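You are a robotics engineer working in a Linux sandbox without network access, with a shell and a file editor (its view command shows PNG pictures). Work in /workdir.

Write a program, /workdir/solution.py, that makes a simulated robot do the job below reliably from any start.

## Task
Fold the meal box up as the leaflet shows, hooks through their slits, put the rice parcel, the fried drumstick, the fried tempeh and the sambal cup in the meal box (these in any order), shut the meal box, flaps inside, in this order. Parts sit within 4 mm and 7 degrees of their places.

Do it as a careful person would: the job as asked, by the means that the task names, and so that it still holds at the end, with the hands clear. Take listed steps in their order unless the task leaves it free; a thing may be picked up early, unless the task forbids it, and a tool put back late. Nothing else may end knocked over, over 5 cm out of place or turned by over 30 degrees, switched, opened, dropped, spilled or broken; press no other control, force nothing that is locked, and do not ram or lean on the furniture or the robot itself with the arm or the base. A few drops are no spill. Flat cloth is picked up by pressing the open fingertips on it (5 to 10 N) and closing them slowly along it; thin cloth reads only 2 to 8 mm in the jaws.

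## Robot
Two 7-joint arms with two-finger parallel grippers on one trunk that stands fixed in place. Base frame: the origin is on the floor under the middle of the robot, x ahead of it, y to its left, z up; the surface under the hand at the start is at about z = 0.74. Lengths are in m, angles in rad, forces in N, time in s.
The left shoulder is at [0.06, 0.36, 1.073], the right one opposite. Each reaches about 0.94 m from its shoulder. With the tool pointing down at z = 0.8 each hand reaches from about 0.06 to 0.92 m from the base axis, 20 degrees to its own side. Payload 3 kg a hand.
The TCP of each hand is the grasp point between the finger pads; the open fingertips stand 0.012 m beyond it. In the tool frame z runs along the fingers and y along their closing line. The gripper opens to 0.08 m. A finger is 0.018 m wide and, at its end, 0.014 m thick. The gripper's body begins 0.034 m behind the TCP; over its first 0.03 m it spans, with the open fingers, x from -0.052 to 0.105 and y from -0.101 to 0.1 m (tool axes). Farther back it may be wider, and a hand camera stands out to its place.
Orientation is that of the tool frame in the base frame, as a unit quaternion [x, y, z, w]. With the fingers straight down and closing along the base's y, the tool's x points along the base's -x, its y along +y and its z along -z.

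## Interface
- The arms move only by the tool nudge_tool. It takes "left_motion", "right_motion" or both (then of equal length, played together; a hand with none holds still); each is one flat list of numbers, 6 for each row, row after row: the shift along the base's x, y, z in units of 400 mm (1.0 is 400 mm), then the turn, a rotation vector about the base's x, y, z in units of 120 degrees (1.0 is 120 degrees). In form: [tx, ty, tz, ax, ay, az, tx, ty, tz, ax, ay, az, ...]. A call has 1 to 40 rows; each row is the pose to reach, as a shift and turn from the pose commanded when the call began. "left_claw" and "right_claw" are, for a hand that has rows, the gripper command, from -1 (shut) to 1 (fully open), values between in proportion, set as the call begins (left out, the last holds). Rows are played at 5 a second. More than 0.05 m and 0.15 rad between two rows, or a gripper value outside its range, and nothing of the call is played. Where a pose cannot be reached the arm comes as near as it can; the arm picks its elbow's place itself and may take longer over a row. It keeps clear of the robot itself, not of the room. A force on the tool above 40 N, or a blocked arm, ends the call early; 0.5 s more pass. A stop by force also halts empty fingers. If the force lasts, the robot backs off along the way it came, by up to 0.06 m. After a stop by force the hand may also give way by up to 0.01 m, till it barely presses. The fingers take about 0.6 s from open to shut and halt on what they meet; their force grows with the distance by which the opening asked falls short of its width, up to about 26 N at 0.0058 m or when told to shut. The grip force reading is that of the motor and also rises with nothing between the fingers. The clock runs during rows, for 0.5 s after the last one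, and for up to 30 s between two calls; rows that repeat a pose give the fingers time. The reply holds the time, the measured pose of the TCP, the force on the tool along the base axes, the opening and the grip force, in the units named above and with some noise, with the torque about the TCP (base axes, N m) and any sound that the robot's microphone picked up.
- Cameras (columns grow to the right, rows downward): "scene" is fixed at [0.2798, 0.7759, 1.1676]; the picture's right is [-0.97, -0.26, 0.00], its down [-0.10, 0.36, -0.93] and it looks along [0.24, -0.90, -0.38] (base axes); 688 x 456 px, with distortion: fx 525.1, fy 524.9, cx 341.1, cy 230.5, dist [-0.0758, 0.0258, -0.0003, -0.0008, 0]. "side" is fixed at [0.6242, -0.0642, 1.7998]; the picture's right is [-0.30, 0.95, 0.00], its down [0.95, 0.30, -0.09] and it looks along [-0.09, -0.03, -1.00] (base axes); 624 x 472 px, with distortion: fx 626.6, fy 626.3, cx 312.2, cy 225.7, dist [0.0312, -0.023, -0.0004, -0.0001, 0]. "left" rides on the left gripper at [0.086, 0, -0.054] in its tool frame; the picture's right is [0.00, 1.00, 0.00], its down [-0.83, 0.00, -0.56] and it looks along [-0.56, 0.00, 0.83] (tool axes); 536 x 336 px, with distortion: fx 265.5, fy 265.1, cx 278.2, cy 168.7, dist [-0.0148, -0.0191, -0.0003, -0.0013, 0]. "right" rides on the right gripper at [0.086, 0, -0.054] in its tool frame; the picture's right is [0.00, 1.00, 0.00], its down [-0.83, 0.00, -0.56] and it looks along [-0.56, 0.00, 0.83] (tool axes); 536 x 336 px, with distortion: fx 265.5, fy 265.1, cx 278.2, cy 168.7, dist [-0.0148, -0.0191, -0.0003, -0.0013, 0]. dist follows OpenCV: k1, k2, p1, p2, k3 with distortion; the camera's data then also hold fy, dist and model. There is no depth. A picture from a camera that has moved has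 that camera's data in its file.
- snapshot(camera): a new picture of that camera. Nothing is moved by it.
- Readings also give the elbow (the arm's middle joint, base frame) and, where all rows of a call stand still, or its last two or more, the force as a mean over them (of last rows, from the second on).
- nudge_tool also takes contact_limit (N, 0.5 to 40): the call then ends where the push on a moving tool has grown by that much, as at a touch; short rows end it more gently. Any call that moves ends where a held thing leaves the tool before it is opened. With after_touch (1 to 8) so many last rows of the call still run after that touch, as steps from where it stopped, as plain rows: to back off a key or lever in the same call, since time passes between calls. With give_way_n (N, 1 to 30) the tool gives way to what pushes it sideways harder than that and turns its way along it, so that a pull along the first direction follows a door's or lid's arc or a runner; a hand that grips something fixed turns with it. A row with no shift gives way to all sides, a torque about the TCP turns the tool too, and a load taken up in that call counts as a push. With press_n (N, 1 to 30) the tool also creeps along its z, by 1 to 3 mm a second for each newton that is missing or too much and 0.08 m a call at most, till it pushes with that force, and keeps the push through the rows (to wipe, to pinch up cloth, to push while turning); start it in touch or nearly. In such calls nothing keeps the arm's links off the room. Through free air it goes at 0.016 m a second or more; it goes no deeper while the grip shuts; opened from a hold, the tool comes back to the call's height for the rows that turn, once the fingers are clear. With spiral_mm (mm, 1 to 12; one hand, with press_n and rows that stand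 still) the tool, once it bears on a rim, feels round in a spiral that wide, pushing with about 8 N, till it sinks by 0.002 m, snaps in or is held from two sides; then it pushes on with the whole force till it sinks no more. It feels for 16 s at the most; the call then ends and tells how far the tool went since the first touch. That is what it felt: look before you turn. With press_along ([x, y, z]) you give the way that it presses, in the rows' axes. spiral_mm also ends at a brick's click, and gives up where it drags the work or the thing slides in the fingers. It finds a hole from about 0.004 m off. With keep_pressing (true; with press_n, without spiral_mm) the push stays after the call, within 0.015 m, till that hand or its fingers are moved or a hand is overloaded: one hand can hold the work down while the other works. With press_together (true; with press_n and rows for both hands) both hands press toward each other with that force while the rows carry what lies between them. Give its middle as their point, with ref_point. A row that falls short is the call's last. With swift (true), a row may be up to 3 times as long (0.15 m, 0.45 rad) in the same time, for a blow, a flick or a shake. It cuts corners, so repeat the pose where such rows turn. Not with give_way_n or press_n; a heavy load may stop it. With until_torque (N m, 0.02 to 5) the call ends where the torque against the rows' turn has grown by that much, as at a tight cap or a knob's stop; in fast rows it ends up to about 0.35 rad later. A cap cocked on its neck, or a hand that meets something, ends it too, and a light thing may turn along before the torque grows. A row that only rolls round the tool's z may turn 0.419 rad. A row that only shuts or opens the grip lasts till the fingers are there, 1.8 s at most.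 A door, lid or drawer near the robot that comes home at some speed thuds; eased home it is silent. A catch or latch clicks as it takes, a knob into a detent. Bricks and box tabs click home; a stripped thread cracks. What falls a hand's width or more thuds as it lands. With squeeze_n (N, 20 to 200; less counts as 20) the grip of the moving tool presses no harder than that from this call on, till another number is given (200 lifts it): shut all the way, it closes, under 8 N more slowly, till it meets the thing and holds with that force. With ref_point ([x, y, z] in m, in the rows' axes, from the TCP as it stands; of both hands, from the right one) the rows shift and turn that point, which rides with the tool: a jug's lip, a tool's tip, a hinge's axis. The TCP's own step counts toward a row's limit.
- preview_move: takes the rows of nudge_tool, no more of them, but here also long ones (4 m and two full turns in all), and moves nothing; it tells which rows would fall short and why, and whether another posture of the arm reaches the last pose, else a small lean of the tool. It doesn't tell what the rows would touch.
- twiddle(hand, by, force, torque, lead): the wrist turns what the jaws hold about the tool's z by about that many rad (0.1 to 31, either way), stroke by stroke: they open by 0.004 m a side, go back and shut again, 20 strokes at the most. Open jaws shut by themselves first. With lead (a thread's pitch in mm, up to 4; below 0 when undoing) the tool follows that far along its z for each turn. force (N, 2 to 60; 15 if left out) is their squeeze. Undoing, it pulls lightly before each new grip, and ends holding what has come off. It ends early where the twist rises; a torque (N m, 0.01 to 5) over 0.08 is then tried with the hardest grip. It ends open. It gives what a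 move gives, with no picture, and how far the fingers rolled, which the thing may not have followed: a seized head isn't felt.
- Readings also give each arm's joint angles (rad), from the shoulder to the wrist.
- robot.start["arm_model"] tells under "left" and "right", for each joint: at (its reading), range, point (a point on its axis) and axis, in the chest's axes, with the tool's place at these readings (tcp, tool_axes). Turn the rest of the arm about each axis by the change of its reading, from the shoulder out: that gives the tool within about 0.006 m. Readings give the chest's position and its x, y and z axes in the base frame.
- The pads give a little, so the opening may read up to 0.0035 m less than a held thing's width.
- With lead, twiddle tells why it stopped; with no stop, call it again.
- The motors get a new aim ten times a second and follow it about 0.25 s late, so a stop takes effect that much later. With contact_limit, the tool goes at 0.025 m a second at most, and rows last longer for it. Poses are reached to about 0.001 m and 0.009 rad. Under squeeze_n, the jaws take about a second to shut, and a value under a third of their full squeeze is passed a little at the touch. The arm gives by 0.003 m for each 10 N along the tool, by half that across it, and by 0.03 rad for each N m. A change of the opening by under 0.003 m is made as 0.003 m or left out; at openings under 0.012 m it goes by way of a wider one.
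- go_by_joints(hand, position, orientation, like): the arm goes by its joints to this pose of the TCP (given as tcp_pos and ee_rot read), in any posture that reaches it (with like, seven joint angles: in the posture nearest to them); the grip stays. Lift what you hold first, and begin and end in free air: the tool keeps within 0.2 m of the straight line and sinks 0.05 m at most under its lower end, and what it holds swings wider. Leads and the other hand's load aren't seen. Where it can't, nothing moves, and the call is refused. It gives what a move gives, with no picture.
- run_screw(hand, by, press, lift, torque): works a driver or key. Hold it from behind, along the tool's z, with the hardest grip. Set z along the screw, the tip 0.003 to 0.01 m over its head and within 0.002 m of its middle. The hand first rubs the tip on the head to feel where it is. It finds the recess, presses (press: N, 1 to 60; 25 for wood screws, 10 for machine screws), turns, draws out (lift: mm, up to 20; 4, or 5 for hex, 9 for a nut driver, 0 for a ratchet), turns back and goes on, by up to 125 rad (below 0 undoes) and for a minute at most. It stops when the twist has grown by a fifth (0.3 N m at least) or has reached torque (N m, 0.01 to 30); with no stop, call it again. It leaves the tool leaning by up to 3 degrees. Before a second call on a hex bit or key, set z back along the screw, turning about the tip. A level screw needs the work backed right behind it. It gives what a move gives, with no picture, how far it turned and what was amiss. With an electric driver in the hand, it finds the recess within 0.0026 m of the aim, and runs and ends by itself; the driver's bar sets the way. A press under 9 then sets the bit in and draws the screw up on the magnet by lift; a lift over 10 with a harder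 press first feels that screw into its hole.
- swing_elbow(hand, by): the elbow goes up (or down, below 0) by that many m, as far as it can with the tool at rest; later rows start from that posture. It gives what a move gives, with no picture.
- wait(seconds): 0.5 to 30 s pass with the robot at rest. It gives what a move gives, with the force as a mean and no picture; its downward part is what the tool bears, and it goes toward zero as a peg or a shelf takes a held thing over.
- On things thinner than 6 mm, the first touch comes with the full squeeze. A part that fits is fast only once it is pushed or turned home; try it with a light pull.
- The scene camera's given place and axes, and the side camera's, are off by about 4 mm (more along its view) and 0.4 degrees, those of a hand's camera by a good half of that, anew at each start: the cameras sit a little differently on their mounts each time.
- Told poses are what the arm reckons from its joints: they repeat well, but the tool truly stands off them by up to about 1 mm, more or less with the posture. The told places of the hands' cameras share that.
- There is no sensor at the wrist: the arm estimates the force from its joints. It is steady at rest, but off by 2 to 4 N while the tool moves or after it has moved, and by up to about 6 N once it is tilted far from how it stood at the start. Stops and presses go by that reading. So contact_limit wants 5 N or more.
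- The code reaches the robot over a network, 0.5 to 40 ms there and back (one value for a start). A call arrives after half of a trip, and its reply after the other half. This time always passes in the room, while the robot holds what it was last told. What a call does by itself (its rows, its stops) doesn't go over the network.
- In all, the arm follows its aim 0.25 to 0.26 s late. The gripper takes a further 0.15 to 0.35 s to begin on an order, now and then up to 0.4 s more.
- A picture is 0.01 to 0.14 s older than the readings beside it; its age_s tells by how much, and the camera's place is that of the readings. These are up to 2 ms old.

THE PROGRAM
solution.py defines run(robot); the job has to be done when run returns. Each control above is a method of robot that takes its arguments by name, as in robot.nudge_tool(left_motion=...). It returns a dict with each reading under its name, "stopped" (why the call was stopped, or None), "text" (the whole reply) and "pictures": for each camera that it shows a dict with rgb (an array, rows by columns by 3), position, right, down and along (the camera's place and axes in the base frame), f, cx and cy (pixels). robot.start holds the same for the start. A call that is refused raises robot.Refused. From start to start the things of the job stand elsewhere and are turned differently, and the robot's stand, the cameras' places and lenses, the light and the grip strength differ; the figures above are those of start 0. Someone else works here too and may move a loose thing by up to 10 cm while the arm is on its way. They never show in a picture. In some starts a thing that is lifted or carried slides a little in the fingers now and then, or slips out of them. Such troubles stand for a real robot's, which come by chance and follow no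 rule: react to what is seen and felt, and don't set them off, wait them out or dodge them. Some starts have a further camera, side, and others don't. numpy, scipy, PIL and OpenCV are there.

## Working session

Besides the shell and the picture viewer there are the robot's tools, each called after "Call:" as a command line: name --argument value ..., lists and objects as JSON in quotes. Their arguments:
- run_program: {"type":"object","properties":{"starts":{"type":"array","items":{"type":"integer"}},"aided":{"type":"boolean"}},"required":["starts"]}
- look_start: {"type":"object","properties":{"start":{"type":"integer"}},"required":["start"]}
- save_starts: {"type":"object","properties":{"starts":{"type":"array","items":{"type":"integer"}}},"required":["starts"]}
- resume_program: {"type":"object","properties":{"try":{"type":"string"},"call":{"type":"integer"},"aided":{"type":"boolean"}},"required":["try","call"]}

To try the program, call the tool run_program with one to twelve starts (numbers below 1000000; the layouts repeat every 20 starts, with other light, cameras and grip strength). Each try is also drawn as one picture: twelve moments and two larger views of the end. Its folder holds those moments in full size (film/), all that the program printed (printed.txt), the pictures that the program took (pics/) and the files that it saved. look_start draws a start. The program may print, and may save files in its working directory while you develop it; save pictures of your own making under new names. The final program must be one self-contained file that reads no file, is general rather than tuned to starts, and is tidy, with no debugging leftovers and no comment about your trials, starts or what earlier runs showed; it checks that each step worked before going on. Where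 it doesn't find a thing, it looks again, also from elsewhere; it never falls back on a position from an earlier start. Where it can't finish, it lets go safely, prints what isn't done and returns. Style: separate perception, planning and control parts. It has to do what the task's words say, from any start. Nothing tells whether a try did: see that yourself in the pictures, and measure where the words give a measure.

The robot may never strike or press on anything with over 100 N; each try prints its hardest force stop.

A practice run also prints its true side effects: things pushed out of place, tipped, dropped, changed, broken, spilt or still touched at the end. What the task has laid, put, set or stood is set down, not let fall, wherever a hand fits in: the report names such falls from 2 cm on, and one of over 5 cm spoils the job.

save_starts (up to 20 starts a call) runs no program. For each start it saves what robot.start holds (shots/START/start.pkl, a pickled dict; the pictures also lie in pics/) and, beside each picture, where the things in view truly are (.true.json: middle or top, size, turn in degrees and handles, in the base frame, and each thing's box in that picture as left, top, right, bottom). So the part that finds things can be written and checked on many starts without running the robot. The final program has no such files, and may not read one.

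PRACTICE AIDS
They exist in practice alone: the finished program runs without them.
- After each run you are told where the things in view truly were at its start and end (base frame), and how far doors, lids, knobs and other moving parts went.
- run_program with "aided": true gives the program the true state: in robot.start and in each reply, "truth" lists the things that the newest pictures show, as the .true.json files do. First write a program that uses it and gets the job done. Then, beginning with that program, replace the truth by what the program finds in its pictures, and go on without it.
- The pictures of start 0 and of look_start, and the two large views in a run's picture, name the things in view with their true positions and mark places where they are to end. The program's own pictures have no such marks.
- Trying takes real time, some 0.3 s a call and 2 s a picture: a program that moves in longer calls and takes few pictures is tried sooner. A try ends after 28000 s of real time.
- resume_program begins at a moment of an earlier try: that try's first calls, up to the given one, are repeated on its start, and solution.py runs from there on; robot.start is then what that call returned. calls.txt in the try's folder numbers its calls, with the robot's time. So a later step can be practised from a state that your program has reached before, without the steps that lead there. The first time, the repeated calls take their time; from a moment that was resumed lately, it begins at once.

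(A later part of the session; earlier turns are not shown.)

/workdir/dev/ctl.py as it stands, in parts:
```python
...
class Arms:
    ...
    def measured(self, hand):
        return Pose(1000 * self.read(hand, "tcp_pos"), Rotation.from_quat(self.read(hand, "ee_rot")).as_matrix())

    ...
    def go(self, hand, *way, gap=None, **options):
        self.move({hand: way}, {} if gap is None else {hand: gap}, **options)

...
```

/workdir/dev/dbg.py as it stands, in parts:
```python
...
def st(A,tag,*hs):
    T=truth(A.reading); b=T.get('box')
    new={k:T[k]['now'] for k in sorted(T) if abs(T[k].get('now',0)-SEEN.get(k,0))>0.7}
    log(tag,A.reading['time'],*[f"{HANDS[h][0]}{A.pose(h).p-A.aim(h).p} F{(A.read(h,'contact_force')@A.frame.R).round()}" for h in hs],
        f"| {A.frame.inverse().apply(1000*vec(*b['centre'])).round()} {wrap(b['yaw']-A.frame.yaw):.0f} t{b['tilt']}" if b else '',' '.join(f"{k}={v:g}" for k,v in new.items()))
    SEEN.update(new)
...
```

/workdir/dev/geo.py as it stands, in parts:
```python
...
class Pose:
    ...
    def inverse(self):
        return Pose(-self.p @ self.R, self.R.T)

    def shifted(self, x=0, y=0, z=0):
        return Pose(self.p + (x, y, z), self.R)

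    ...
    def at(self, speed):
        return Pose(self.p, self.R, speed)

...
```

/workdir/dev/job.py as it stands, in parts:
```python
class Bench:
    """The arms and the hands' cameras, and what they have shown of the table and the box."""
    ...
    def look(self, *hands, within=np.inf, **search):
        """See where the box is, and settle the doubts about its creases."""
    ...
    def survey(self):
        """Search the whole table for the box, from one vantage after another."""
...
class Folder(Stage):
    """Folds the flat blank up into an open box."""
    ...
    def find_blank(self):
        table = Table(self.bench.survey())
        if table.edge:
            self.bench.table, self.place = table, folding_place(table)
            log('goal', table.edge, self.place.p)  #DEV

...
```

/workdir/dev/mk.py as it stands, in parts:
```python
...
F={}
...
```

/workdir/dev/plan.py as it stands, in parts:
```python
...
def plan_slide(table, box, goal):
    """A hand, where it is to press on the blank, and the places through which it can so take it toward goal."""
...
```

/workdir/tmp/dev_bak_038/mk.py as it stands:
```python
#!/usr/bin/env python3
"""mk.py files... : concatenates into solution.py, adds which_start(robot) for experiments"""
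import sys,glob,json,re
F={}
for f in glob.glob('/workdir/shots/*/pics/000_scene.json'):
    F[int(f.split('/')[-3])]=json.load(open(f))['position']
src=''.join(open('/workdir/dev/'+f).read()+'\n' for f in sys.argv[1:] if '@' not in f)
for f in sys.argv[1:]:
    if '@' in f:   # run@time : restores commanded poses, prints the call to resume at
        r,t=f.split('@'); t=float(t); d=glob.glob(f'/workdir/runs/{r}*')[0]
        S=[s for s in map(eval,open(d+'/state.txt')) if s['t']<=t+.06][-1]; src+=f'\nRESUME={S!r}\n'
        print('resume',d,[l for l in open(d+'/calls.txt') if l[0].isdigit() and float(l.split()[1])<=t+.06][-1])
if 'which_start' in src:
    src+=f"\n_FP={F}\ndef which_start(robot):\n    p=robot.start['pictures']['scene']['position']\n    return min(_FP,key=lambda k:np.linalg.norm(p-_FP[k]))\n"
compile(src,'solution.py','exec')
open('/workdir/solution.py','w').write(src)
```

Call:
resume_program --try "047_start2" --call 223 --aided true

```text
start 2: the program crashed; ended at 495 s after 45 calls; force stops 0; side effects: none; picture: runs/049_start2/film.png
truly, at the start (base frame, m): meal box middle [0.573, -0.093, 0.741], turned -97.0 degrees; rice parcel middle [0.581, -0.472, 0.76], turned 44.0 degrees; meal box inside top [0.573, -0.093, 0.741], turned -97.0 degrees; fried drumstick middle [0.711, 0.249, 0.759], turned 64.0 degrees; fried tempeh middle [0.797, 0.216, 0.753], turned 50.0 degrees; sambal cup middle [0.652, -0.536, 0.757], turned 48.0 degrees; meal box back right hook middle [0.632, -0.237, 0.741], turned to 0.0 degrees (shut 90.0, open 0.0); meal box right wall middle [0.558, -0.21, 0.741], turned to 0.0 degrees (shut 90.0, open 0.0); meal box back right corner tab middle [0.644, -0.212, 0.741], turned to 0.0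 degrees (shut 90.0, open 0.0); pink tray middle [0.611, -0.499, 0.746], turned 48.0 degrees; meal box front right hook middle [0.481, -0.218, 0.741], turned to 0.0 degrees (shut 90.0, open 0.0); meal box left wall middle [0.588, 0.023, 0.741], turned to 0.0 degrees (shut 90.0, open 0.0); meal box front left hook middle [0.515, 0.051, 0.741], turned to 0.0 degrees (shut 90.0, open 0.0); meal box back left hook middle [0.666, 0.031, 0.741], turned to 0.0 degrees (shut 90.0, open 0.0); meal box front left corner tab middle [0.503, 0.026, 0.741], turned to 0.0 degrees (shut 90.0, open 0.0); meal box front right corner tab middle [0.475, -0.19, 0.741], turned to 0.0 degrees (shut 90.0, open 0.0)
truly, at the end (base frame, m): meal box middle [0.543, 0.002, 0.741], turned -90.0 degrees; rice parcel middle [0.554, -0.045, 0.757], turned 88.0 degrees; meal box inside top [0.543, 0.002, 0.741], turned -90.0 degrees; fried drumstick middle [0.711, 0.249, 0.759], turned 64.0 degrees; fried tempeh middle [0.797, 0.216, 0.753], turned 50.0 degrees; sambal cup middle [0.585, -0.443, 0.757], turned -92.0 degrees; pink tray middle [0.611, -0.498, 0.746], turned 48.0 degrees; meal box left lid wing middle [0.594, 0.096, 0.855], turned to 34.7 degrees (shut 90.0, open 0.0); meal box tuck flap middle [0.599, 0.002, 0.926], turned to -0.0 degrees (shut 90.0, open 0.0); meal box lid middle [0.6, 0.002, 0.856], turned to 0.3 degrees (shut 90.0, open 0.0); meal box left wall middle [0.543, 0.09, 0.77], turned to 91.1 degrees (shut 90.0, open 0.0); meal box back left corner tab middle [0.582, 0.092, 0.768], turned to 89.0 degrees (shut 90.0, open 0.0); meal box front left corner tab middle [0.503, 0.093, 0.768], turned to 87.9 degrees (shut 90.0, open 0.0); meal box back wall middle [0.601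, 0.002, 0.769], turned to 90.4 degrees (shut 90.0, open 0.0); meal box front wall middle [0.485, 0.002, 0.769], turned to 89.8 degrees (shut 90.0, open 0.0); yellow tray middle [0.74, 0.248, 0.746], turned 56.0 degrees
truly, parts that move: meal box back right hook turns from 90 (shut) to 0 (open) degrees: 0 at the start, 0 to 88.4 on the way, 88.4 at the end; meal box right wall turns from 90 (shut) to 0 (open) degrees: 0 at the start, 0 to 91 on the way, 91 at the end; meal box back right corner tab turns from 90 (shut) to 0 (open) degrees: 0 at the start, 0 to 88.7 on the way, 88.7 at the end; meal box front right hook turns from 90 (shut) to 0 (open) degrees: 0 at the start, 0 to 88.8 on the way, 88.8 at the end; meal box left wall turns from 90 (shut) to 0 (open) degrees: 0 at the start, 0 to 91.1 on the way, 91.1 at the end; meal box front left hook turns from 90 (shut) to 0 (open) degrees: 0 at the start, 0 to 0 on the way, 0 at the end; meal box back left hook turns from 90 (shut) to 0 (open) degrees: 0 at the start, 0 to 0 on the way, 0 at the end; meal box front left corner tab turns from 90 (shut) to 0 (open) degrees: 0 at the start, 0 to 87.9 on the way, 87.9 at the end
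Traceback (most recent call last):
  File "solution.py", line 1709, in run
    h,g=P.approach(CUP); a=P.grasp(h,CUP,g); SPOTS[CUP]=(-25,-5); P.put_in(h,CUP,a)
                                                                  ~~~~~~~~^^^^^^^^^
  File "solution.py", line 1450, in put_in
    self.arms.go(hand, self.arms.aim(hand).shifted(z=40).at(100), beside, ahead, carrying=True)
    ~~~~~~~~~~~~^^^^^^^^^^^^^^^^^^^^^^^^^^^^^^^^^^^^^^^^^^^^^^^^^^^^^^^^^^^^^^^^^^^^^^^^^^^^^^^
  File "solution.py", line 887, in go
    self.move({hand: way}, {} if gap is None else {hand: gap}, **options)
    ~~~~~~~~~^^^^^^^^^^^^^^^^^^^^^^^^^^^^^^^^^^^^^^^^^^^^^^^^^^^^^^^^^^^^
  File "solution.py", line 912, in move
    raise Setback(f"a move was {stop}")
<run_path>.Setback: a move was stopped in row 5 (right hand): the held thing left the tool; the commanded pose is now the measured one
```

```bash
cd /workdir && dev/L | grep -v -E '^  food|^settled' | cut -c1-170
```

```text
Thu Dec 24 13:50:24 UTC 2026
== /workdir/runs/049_start2
LOOK2 429.5 lr [544.3   2.8] -90.8 a0.66 err[-0.8  1.3] -0.8 
grasp 50.5 52.2 5.2
LOOK5 454.2 l [540.1   2.9] -91.0 a0.52 err[-0.9 -2.9] -1.0 
spot [29.  4. 26.] 0 held err[-0.5 -0.7  4.1] 1
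down 1.1 gap 51.9 459.3 r[ 0.4 -0.   1.1] F[ 2. -1.  1.] | [1. 3. 1.] 1 t0 FRT=87.8 RW=91
## shove
LOOK7 472.8 lr [541.7   1.7] -89.8 a0.66 err[ 0.3 -1.3] 0.2 BRT=87/89 FRT=52/51 BLT=86/89 FLT=85/88
err[46.3 13.9 -1. ] 2
LOOK9 477.9 lr [544.5   2.7] -90.9 a0.64 err[-0.7  1.5] -0.9 
grasp 38.5 42.0 14.4
   !! stopped in row 5 (right hand): the held thing left the tool; the commanded pose is now the measured one
```

```bash
cd /workdir
grep -v '!!' runs/047_start11/log.txt | cut -c1-75 | head -30; grep -n -E '^(2[45][0-9]\.|26[0-6])' runs/047_start9/joints.txt | cut -c1-220; head -12 runs/047_start11/joints.txt | cut -c1-200; cat dev/kin.py
```

```text
== 0 find the blank and the table's edge 1.1
LOOK2 5.5 lr [ 546.  -190.6] -41.0 a0.90 err[ 1.8 -0.5] 0.3 
edge [(320, 0.67), (340, 1.0), (342, 1.0)]
goal 342 [ 467. -130.  740.]
== 1 slide the blank to the table's edge 5.5
LOOK3 13.7 r [ 545.1 -189.9] -41.2 a0.84 err[ 0.7 -0.6] 0.0 
SETBACK a move was stopped in row 26 (right hand): the force on the tool pa
LOOK5 39.5 lr [ 424.6 -186.7] -37.0 a0.88 err[ 2.3 -0.4] -0.1 
== 1 slide the blank to the table's edge 39.5
LOOK6 46.7 r [ 423.3 -186.3] -37.0 a0.83 err[ 1.  -0.9] -0.1 
SETBACK a move was stopped in row 3 (right hand): the force on the tool pas
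LOOK8 60.7 lr [ 425.5 -186.4] -36.9 a0.89 err[ 1.3 -0.8] -0.0 
== 1 slide the blank to the table's edge 60.7
LOOK9 64.1 r [ 424.3 -186.1] -36.9 a0.85 err[ 0.1 -1.3] -0.1 
SETBACK a move was stopped in row 6 (right hand): the force on the tool pas
LOOK11 77.3 lr [ 431.2 -188.3] -35.0 a0.90 err[ 1.8 -0.3] -0.1 
== 1 slide the blank to the table's edge 77.3
LOOK12 80.9 r [ 429.8 -187.9] -34.9 a0.85 err[ 0.4 -0.8] -0.1 
SETBACK a move was stopped in row 6 (right hand): the force on the tool pas
LOOK14 94.0 lr [ 431.5 -191.6] -33.5 a0.89 err[ 1.3 -1. ] 0.1 
== 1 slide the blank to the table's edge 94.0
LOOK15 97.6 r [ 431. -191.] -33.5 a0.85 err[ 0.5 -0.9] 0.1 
SETBACK a move was stopped in row 4 (right hand): the force on the tool pas
LOOK17 110.4 lr [ 433.8 -192.9] -33.4 a0.89 err[ 1.7 -1.2] 0.0 
== 1 slide the blank to the table's edge 110.4
LOOK18 113.9 r [ 432.9 -192.3] -33.4 a0.85 err[ 0.6 -1.2] 0.0 
SETBACK a move was stopped in row 6 (right hand): the force on the tool pas
LOOK20 127.4 lr [ 435.2 -197. ] -31.4 a0.90 err[ 1.2 -1.6] -0.0 
== 1 slide the blank to the table's edge 127.4
LOOK21 131.0 r [ 434.5 -196.2] -31.4 a0.87 err[ 0.1 -1.3] -0.1 
79:241.5 [0.075, -0.075, 0.321, 2.552, 0.321, 0.621, -1.429] [0.112, 0.33, 1.3939] [0.651, 0.545, -0.009, 2.299, 0.227, 0.264, -1.152] [0.247, -0.2191, 1.301]
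80:244.0 [0.075, -0.075, 0.321, 2.552, 0.321, 0.621, -1.431] [0.112, 0.33, 1.3939] [0.702, 0.48, 0.019, 2.447, 0.232, 0.176, -1.086] [0.226, -0.2171, 1.3151]
81:247.7 [0.311, 0.379, 0.38, 2.684, -0.908, 0.435, 0.005] [0.23, 0.2731, 1.338] [0.702, 0.48, 0.019, 2.447, 0.23, 0.176, -1.086] [0.226, -0.2171, 1.3151]
82:249.4 [0.319, 0.387, 0.391, 2.667, -0.888, 0.445, 0.003] [0.2312, 0.2699, 1.337] [0.702, 0.48, 0.019, 2.447, 0.23, 0.176, -1.086] [0.226, -0.2171, 1.3151]
83:250.3 [0.318, 0.387, 0.391, 2.667, -0.888, 0.445, 0.003] [0.231, 0.2709, 1.3371] [0.702, 0.48, 0.019, 2.447, 0.23, 0.176, -1.086] [0.226, -0.2171, 1.3151]
84:251.0 [0.278, 0.37, 0.438, 2.674, -0.881, 0.463, -0.005] [0.228, 0.2759, 1.3401] [0.7, 0.48, 0.019, 2.447, 0.23, 0.176, -1.086] [0.2271, -0.217, 1.3151]
85:251.7 [0.278, 0.372, 0.436, 2.674, -0.88, 0.463, -0.005] [0.228, 0.2759, 1.3401] [0.7, 0.48, 0.019, 2.447, 0.23, 0.176, -1.086] [0.2261, -0.2172, 1.3152]
86:253.8 [0.278, 0.372, 0.436, 2.674, -0.88, 0.463, -0.005] [0.228, 0.2759, 1.3401] [0.714, -0.093, -0.031, 2.477, 0.077, 0.716, -0.951] [0.102, -0.3269, 1.395]
87:258.2 [-0.19, -0.895, 0.257, 2.574, 0.204, 1.45, -0.052] [-0.1289, 0.3021, 1.333] [0.218, -0.859, -0.035, 2.576, -0.026, 1.428, 0.195] [-0.1201, -0.4029, 1.3421]
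88:259.5 [-0.19, -0.895, 0.257, 2.574, 0.204, 1.45, -0.052] [-0.1289, 0.3021, 1.333] [0.218, -0.859, -0.035, 2.576, -0.026, 1.428, 0.195] [-0.1201, -0.4029, 1.3421]
89:264.9 [0.237, -0.075, 0.162, 2.553, 0.302, 0.614, -1.415] [0.113, 0.334, 1.394] [0.752, -0.073, -0.358, 2.553, 0.237, 0.602, -1.374] [0.119, -0.344, 1.3941]
3.8 [0.309, -0.871, -0.101, 2.581, -0.075, 1.424, 0.255] [-0.1171, 0.4249, 1.339] [-0.089, -0.876, 0.187, 2.574, 0.145, 1.438, 0.012] [-0.1291, -0.3282, 1.3369]
4.5 [0.309, -0.866, -0.099, 2.578, -0.077, 1.428, 0.257] [-0.1159, 0.4249, 1.34] [-0.089, -0.878, 0.187, 2.574, 0.145, 1.436, 0.012] [-0.1291, -0.3282, 1.3369]
12.7 [0.309, -0.866, -0.099, 2.578, -0.077, 1.428, 0.257] [-0.1159, 0.4249, 1.34] [-0.206, 0.347, 0.391, 2.128, -0.201, 0.709, 1.033] [0.2422, -0.3659, 1.3439]
16.5 [0.309, -0.866, -0.099, 2.578, -0.077, 1.428, 0.257] [-0.1159, 0.4249, 1.34] [-0.11, 0.661, 0.262, 2.079, -0.386, 0.445, 1.164] [0.318, -0.3669, 1.2729]
25.0 [0.309, -0.866, -0.099, 2.578, -0.075, 1.428, 0.257] [-0.1159, 0.4249, 1.34] [-0.058, 0.524, 0.218, 2.36, -0.419, 0.284, 1.25] [0.288, -0.355, 1.306]
30.7 [0.309, -0.866, -0.099, 2.578, -0.075, 1.428, 0.257] [-0.1159, 0.4249, 1.34] [-0.047, 0.473, 0.213, 2.47, -0.447, 0.229, 1.223] [0.2759, -0.353, 1.318]
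31.4 [0.309, -0.866, -0.099, 2.578, -0.075, 1.428, 0.257] [-0.1159, 0.4249, 1.34] [-0.045, 0.473, 0.211, 2.47, -0.449, 0.229, 1.223] [0.2759, -0.353, 1.318]
32.9 [0.307, -0.845, -0.089, 2.438, -0.066, 1.546, 0.251] [-0.1109, 0.422, 1.344] [-0.045, 0.473, 0.211, 2.47, -0.449, 0.229, 1.223] [0.2759, -0.3521, 1.3182]
33.6 [0.307, -0.845, -0.089, 2.438, -0.066, 1.546, 0.251] [-0.1109, 0.422, 1.344] [-0.045, 0.473, 0.211, 2.47, -0.449, 0.229, 1.223] [0.2759, -0.3521, 1.3182]
35.7 [0.307, -0.845, -0.089, 2.438, -0.066, 1.546, 0.251] [-0.1109, 0.422, 1.344] [-0.218, -0.133, 0.469, 2.498, 0.084, 0.761, 0.829] [0.098, -0.3301, 1.3961]
37.8 [0.298, -0.864, -0.094, 2.576, -0.072, 1.428, 0.25] [-0.1169, 0.422, 1.341] [-0.024, -0.873, 0.143, 2.578, 0.108, 1.429, 0.051] [-0.129, -0.3441, 1.339]
38.5 [0.298, -0.864, -0.094, 2.576, -0.072, 1.428, 0.25] [-0.1169, 0.422, 1.341] [-0.024, -0.869, 0.143, 2.576, 0.108, 1.431, 0.051] [-0.1281, -0.344, 1.3392]
import pickle,numpy as np
from scipy.spatial.transform import Rotation
AM=pickle.load(open('/workdir/shots/0/start.pkl','rb'))['arm_model']
def fk(hand,q):
    m=AM['left' if hand==1 else 'right']; R=np.eye(3); t=np.zeros(3); P=[];Ax=[]
    for p,a,d in zip(np.array(m['point']),np.array(m['axis']),q-np.array(m['at'])):
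        P.append(R@p+t); Ax.append(R@a); r=Rotation.from_rotvec(a*d).as_matrix(); t=R@(p-r@p)+t; R=R@r
    tcp=R@m['tcp']+t; J=np.array([np.r_[np.cross(a,tcp-p),a] for p,a in zip(P,Ax)]).T
    return (tcp+(0,0,1.0731))*1000,R@np.array(m['tool_axes']).T,J,(np.array(P)+(0,0,1.0731))*1000
LIM=np.array(AM['left']['range'])
def ik(hand,pose,q,fix=None,n=60):
    q=np.array(q,float)
    for _ in range(n):
        p,R,J,P=fk(hand,q); e=np.r_[(pose.p-p)/1000,Rotation.from_matrix(pose.R@R.T).as_rotvec()]
        if np.abs(e).max()<1e-4: return q
        if fix is not None: J[:,fix]=0
        d=J.T@np.linalg.solve(J@J.T+1e-4*np.eye(6),e); q+=d*min(1,.3/np.abs(d).max())
    return None
```

View /workdir/runs/047_start11/film.png

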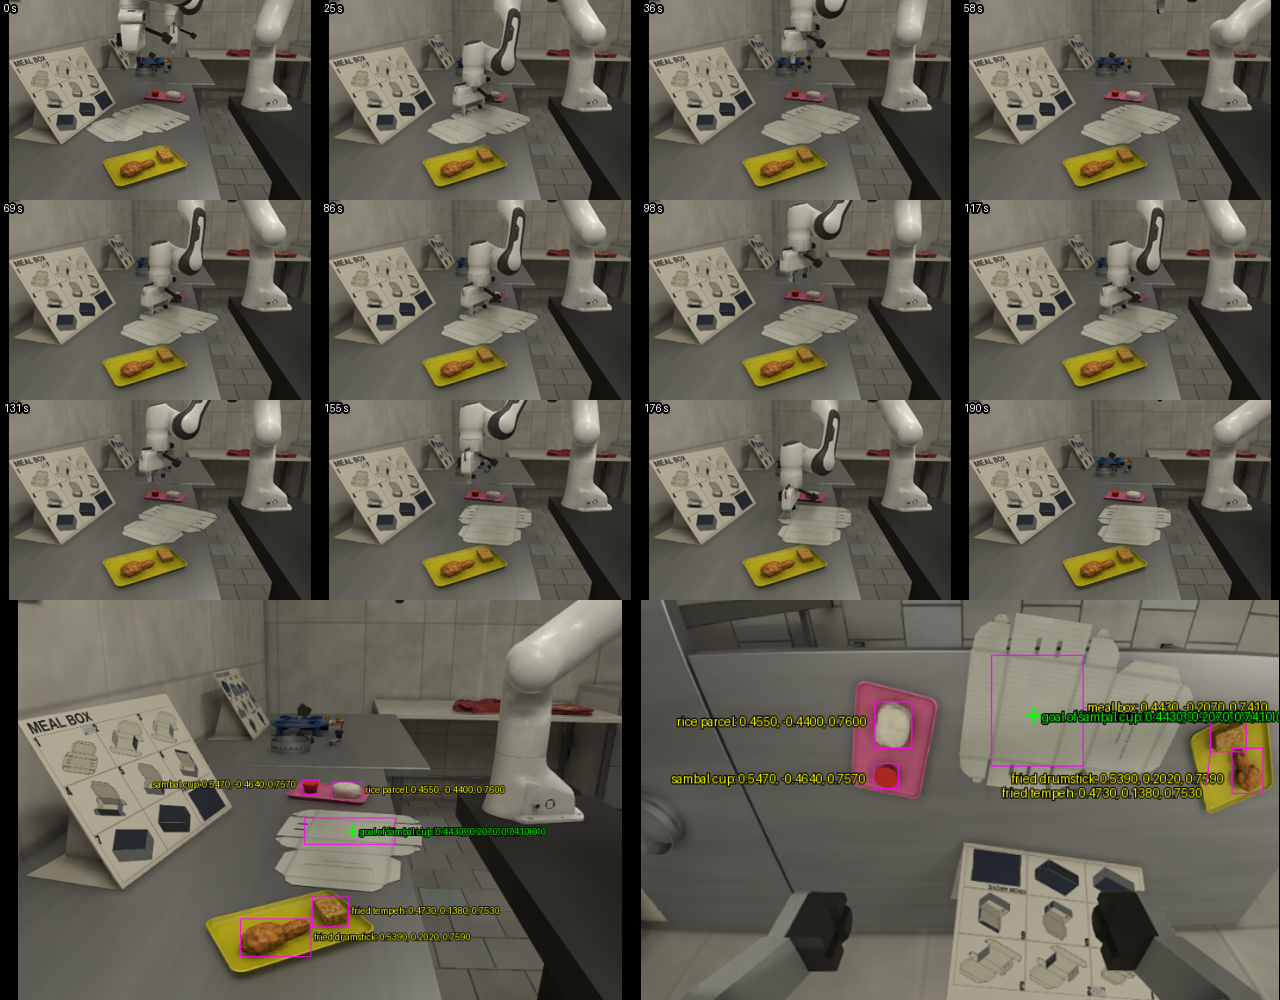

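```bash
cd /workdir && cat > dev/x9.py <<'E'
def run(robot):
    B = Bench(robot); A=B.arms; F=Folder(B); F.find_blank()
    for depth in (4.5,3):
        hand, press, path = plan_slide(B.table, B.box, F.place)
        press=press.shifted(z=7-depth)
        A.go(hand, press.shifted(z=150), gap=80); B.look(hand)
        A.go(hand, press.shifted(z=12).at(150)); st(A,'hover',hand)
        A.go(hand, press.at(12)); st(A,f'press {depth} {A.measured(hand).p}',hand)
        try:
            for place in path[1:8]:
                A.go(hand,(A.frame.inverse() @ place @ press).at(11)); st(A,f'{place.yaw-path[0].yaw:.0f}',hand)
        except Setback: pass
        B.survey()
E
python3 dev/mk.py x9.py
```

```text
(no output)
```

Call:
run_program --starts '[11]' --aided true

```text
start 11: the program ran to its end; ended at 70 s after 38 calls; force stops 1, the hardest at 40 N; side effects: none; picture: runs/050_start11/film.png
truly, at the start (base frame, m): meal box middle [0.545, -0.189, 0.741], turned -41.0 degrees; rice parcel middle [0.455, -0.44, 0.76], turned 71.0 degrees; meal box inside top [0.545, -0.189, 0.741], turned -41.0 degrees; fried drumstick middle [0.539, 0.202, 0.759], turned -50.0 degrees; fried tempeh middle [0.473, 0.138, 0.753], turned -64.0 degrees; sambal cup middle [0.547, -0.464, 0.757], turned 75.0 degrees; pink tray middle [0.494, -0.45, 0.746], turned 75.0 degrees; meal box left lid wing middle [0.587, 0.004, 0.741], turned to 0.0 degrees (shut 90.0, open 0.0); meal box back left corner tab middle [0.52, -0.053, 0.741], turned to 0.0 degrees (shut 90.0, open 0.0); meal box back left hook middle [0.494, -0.042, 0.741], turned to 0.0 degrees (shut 90.0, open 0.0); meal box lid middle [0.659, -0.059, 0.741], turned to -0.0 degrees (shut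 90.0, open 0.0); meal box front right corner tab middle [0.57, -0.325, 0.741], turned to 0.0 degrees (shut 90.0, open 0.0); meal box tuck flap middle [0.706, -0.006, 0.741], turned to 0.0 degrees (shut 90.0, open 0.0); meal box back wall middle [0.603, -0.123, 0.741], turned to -0.0 degrees (shut 90.0, open 0.0); meal box front right hook middle [0.596, -0.335, 0.741], turned to 0.0 degrees (shut 90.0, open 0.0); yellow tray middle [0.526, 0.176, 0.746], turned -58.0 degrees
truly, at the end (base frame, m): meal box middle [0.447, -0.186, 0.741], turned 20.0 degrees; rice parcel middle [0.455, -0.44, 0.76], turned 71.0 degrees; meal box inside top [0.447, -0.186, 0.742], turned 20.0 degrees; fried drumstick middle [0.539, 0.202, 0.759], turned -50.0 degrees; fried tempeh middle [0.473, 0.138, 0.753], turned -64.0 degrees; sambal cup middle [0.547, -0.464, 0.757], turned 75.0 degrees; meal box front left hook middle [0.347, -0.304, 0.741], turned to -0.0 degrees (shut 90.0, open 0.0); meal box front left corner tab middle [0.375, -0.304, 0.741], turned to -0.0 degrees (shut 90.0, open 0.0); meal box left wall middle [0.337, -0.227, 0.741], turned to -0.0 degrees (shut 90.0, open 0.0); meal box front wall middle [0.478, -0.267, 0.741], turned to 0.1 degrees (shut 90.0, open 0.0); meal box back left hook middle [0.294, -0.162, 0.741], turned to -0.0 degrees (shut 90.0, open 0.0)
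truly, parts that move: meal box left lid wing turns from 90 (shut) to 0 (open) degrees: 0 at the start, 0 to 0 on the way, 0 at the end; meal box back left corner tab turns from 90 (shut) to 0 (open) degrees: 0 at the start, 0 to 0 on the way, 0 at the end; meal box back left hook turns from 90 (shut) to 0 (open) degrees: 0 at the start, 0 to 0 on the way, -0 at the end; meal box lid turns from 90 (shut) to 0 (open) degrees: -0 at the start, -0 to -0 on the way, 0 at the end; meal box front right corner tab turns from 90 (shut) to 0 (open) degrees: 0 at the start, 0 to 0.1 on the way, 0.1 at the end; meal box tuck flap turns from 90 (shut) to 0 (open) degrees: 0 at the start, 0 to 0 on the way, 0 at the end; meal box back wall turns from 90 (shut) to 0 (open) degrees: -0 at the start, -0 to -0 on the way, 0 at the end; meal box front right hook turns from 90 (shut) to 0 (open) degrees: 0 at the start, 0 to 0 on the way, -0 at the end
```

```bash
cd /workdir && dev/L | cut -c1-140
```

```text
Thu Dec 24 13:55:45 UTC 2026
== /workdir/runs/050_start11
LOOK2 5.5 lr [ 546.  -190.6] -41.0 a0.90 err[ 1.8 -0.5] 0.3 
edge [(320, 0.67), (340, 1.0), (342, 1.0)]
goal 342 [ 467. -130.  740.]
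LOOK3 13.8 r [ 544.8 -189.5] -41.3 a0.84 err[ 0.2 -0.5] -0.0 
hover 15.4 r[-0.4  0.8  0.1] F[-2.  1. -1.] | [-0.  1.  1.] 0 t0 
press 4.5 [ 622.4 -256.8  753.5] 16.9 r[0.7 0.7 6. ] F[-5. -4. 12.] | [-0.  1.  1.] 0 t0 
0 29.7 r[2.8 2.6 6.2] F[ 3.  4. 11.] | [-100.  -72.    1.] 0 t0 
8 32.0 r[-0.6  0.9  6. ] F[-6. -3. 15.] | [-86. -79.   1.] 8 t0 
15 33.4 r[-1.   1.6  6.2] F[-5. -1. 14.] | [-77. -89.   1.] 15 t0 
   !! stopped in row 5 (right hand): the force on the tool passed its limit at 40 N (the readings are from after the stop); the commanded po
LOOK5 39.3 lr [ 431.8 -209.7] -23.8 a0.88 err[ 2.3 -0.8] 0.0 
LOOK6 47.5 r [ 430.3 -208.8] -23.9 a0.88 err[ 0.6 -0.6] -0.1 
hover 49.1 r[ 0.3  0.2 -0.6] F[-0.  1. -1.] | [-1.  1.  1.] -0 t0 
press 3 [ 524.4 -249.8  753.7] 50.6 r[0.6 0.6 4.7] F[-4. -2. 11.] | [0. 1. 1.] -0 t0 
-0 51.3 r[-0.5  1.   4.5] F[-5. -1. 12.] | [1. 1. 1.] -0 t0 
8 53.5 r[ 1.4 -0.4  4.7] F[-4. -4. 10.] | [7. 2. 1.] 7 t0 
15 55.8 r[1.9 0.  4.9] F[-0. -3. 11.] | [5. 7. 1.] 15 t0 
23 57.3 r[ 1.7 -0.6  4.6] F[-2. -5. 10.] | [12.  3.  1.] 22 t0 
30 59.2 r[1.7 0.7 4.6] F[ 2. -2. 11.] | [7. 2. 1.] 30 t0 
38 61.9 r[ 2.1 -0.6  4.6] F[ 3. -4. 10.] | [ 8. 12.  1.] 37 t0 
46 65.0 r[ 2.4 -0.1  4.8] F[ 2. -2. 10.] | [ 7. 28.  1.] 44 t0 
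LOOK8 69.8 lr [ 448.9 -186.9] 20.6 a0.87 err[ 1.5 -1.5] 0.3 
```

```bash
cd /workdir && wc -l dev/*.py
```

```text
    38 dev/clear.py
   112 dev/ctl.py
    85 dev/dbg.py
    30 dev/fake.py
   165 dev/geo.py
   649 dev/job.py
    18 dev/kin.py
    24 dev/mk.py
   266 dev/plan.py
   413 dev/see.py
     2 dev/sub.py
    23 dev/util.py
    37 dev/vt.py
    40 dev/x1.py
    11 dev/x2.py
    33 dev/x3.py
     7 dev/x4.py
     8 dev/x5.py
    20 dev/x6.py
    13 dev/x7.py
    31 dev/x8.py
    13 dev/x9.py
  2038 total
```

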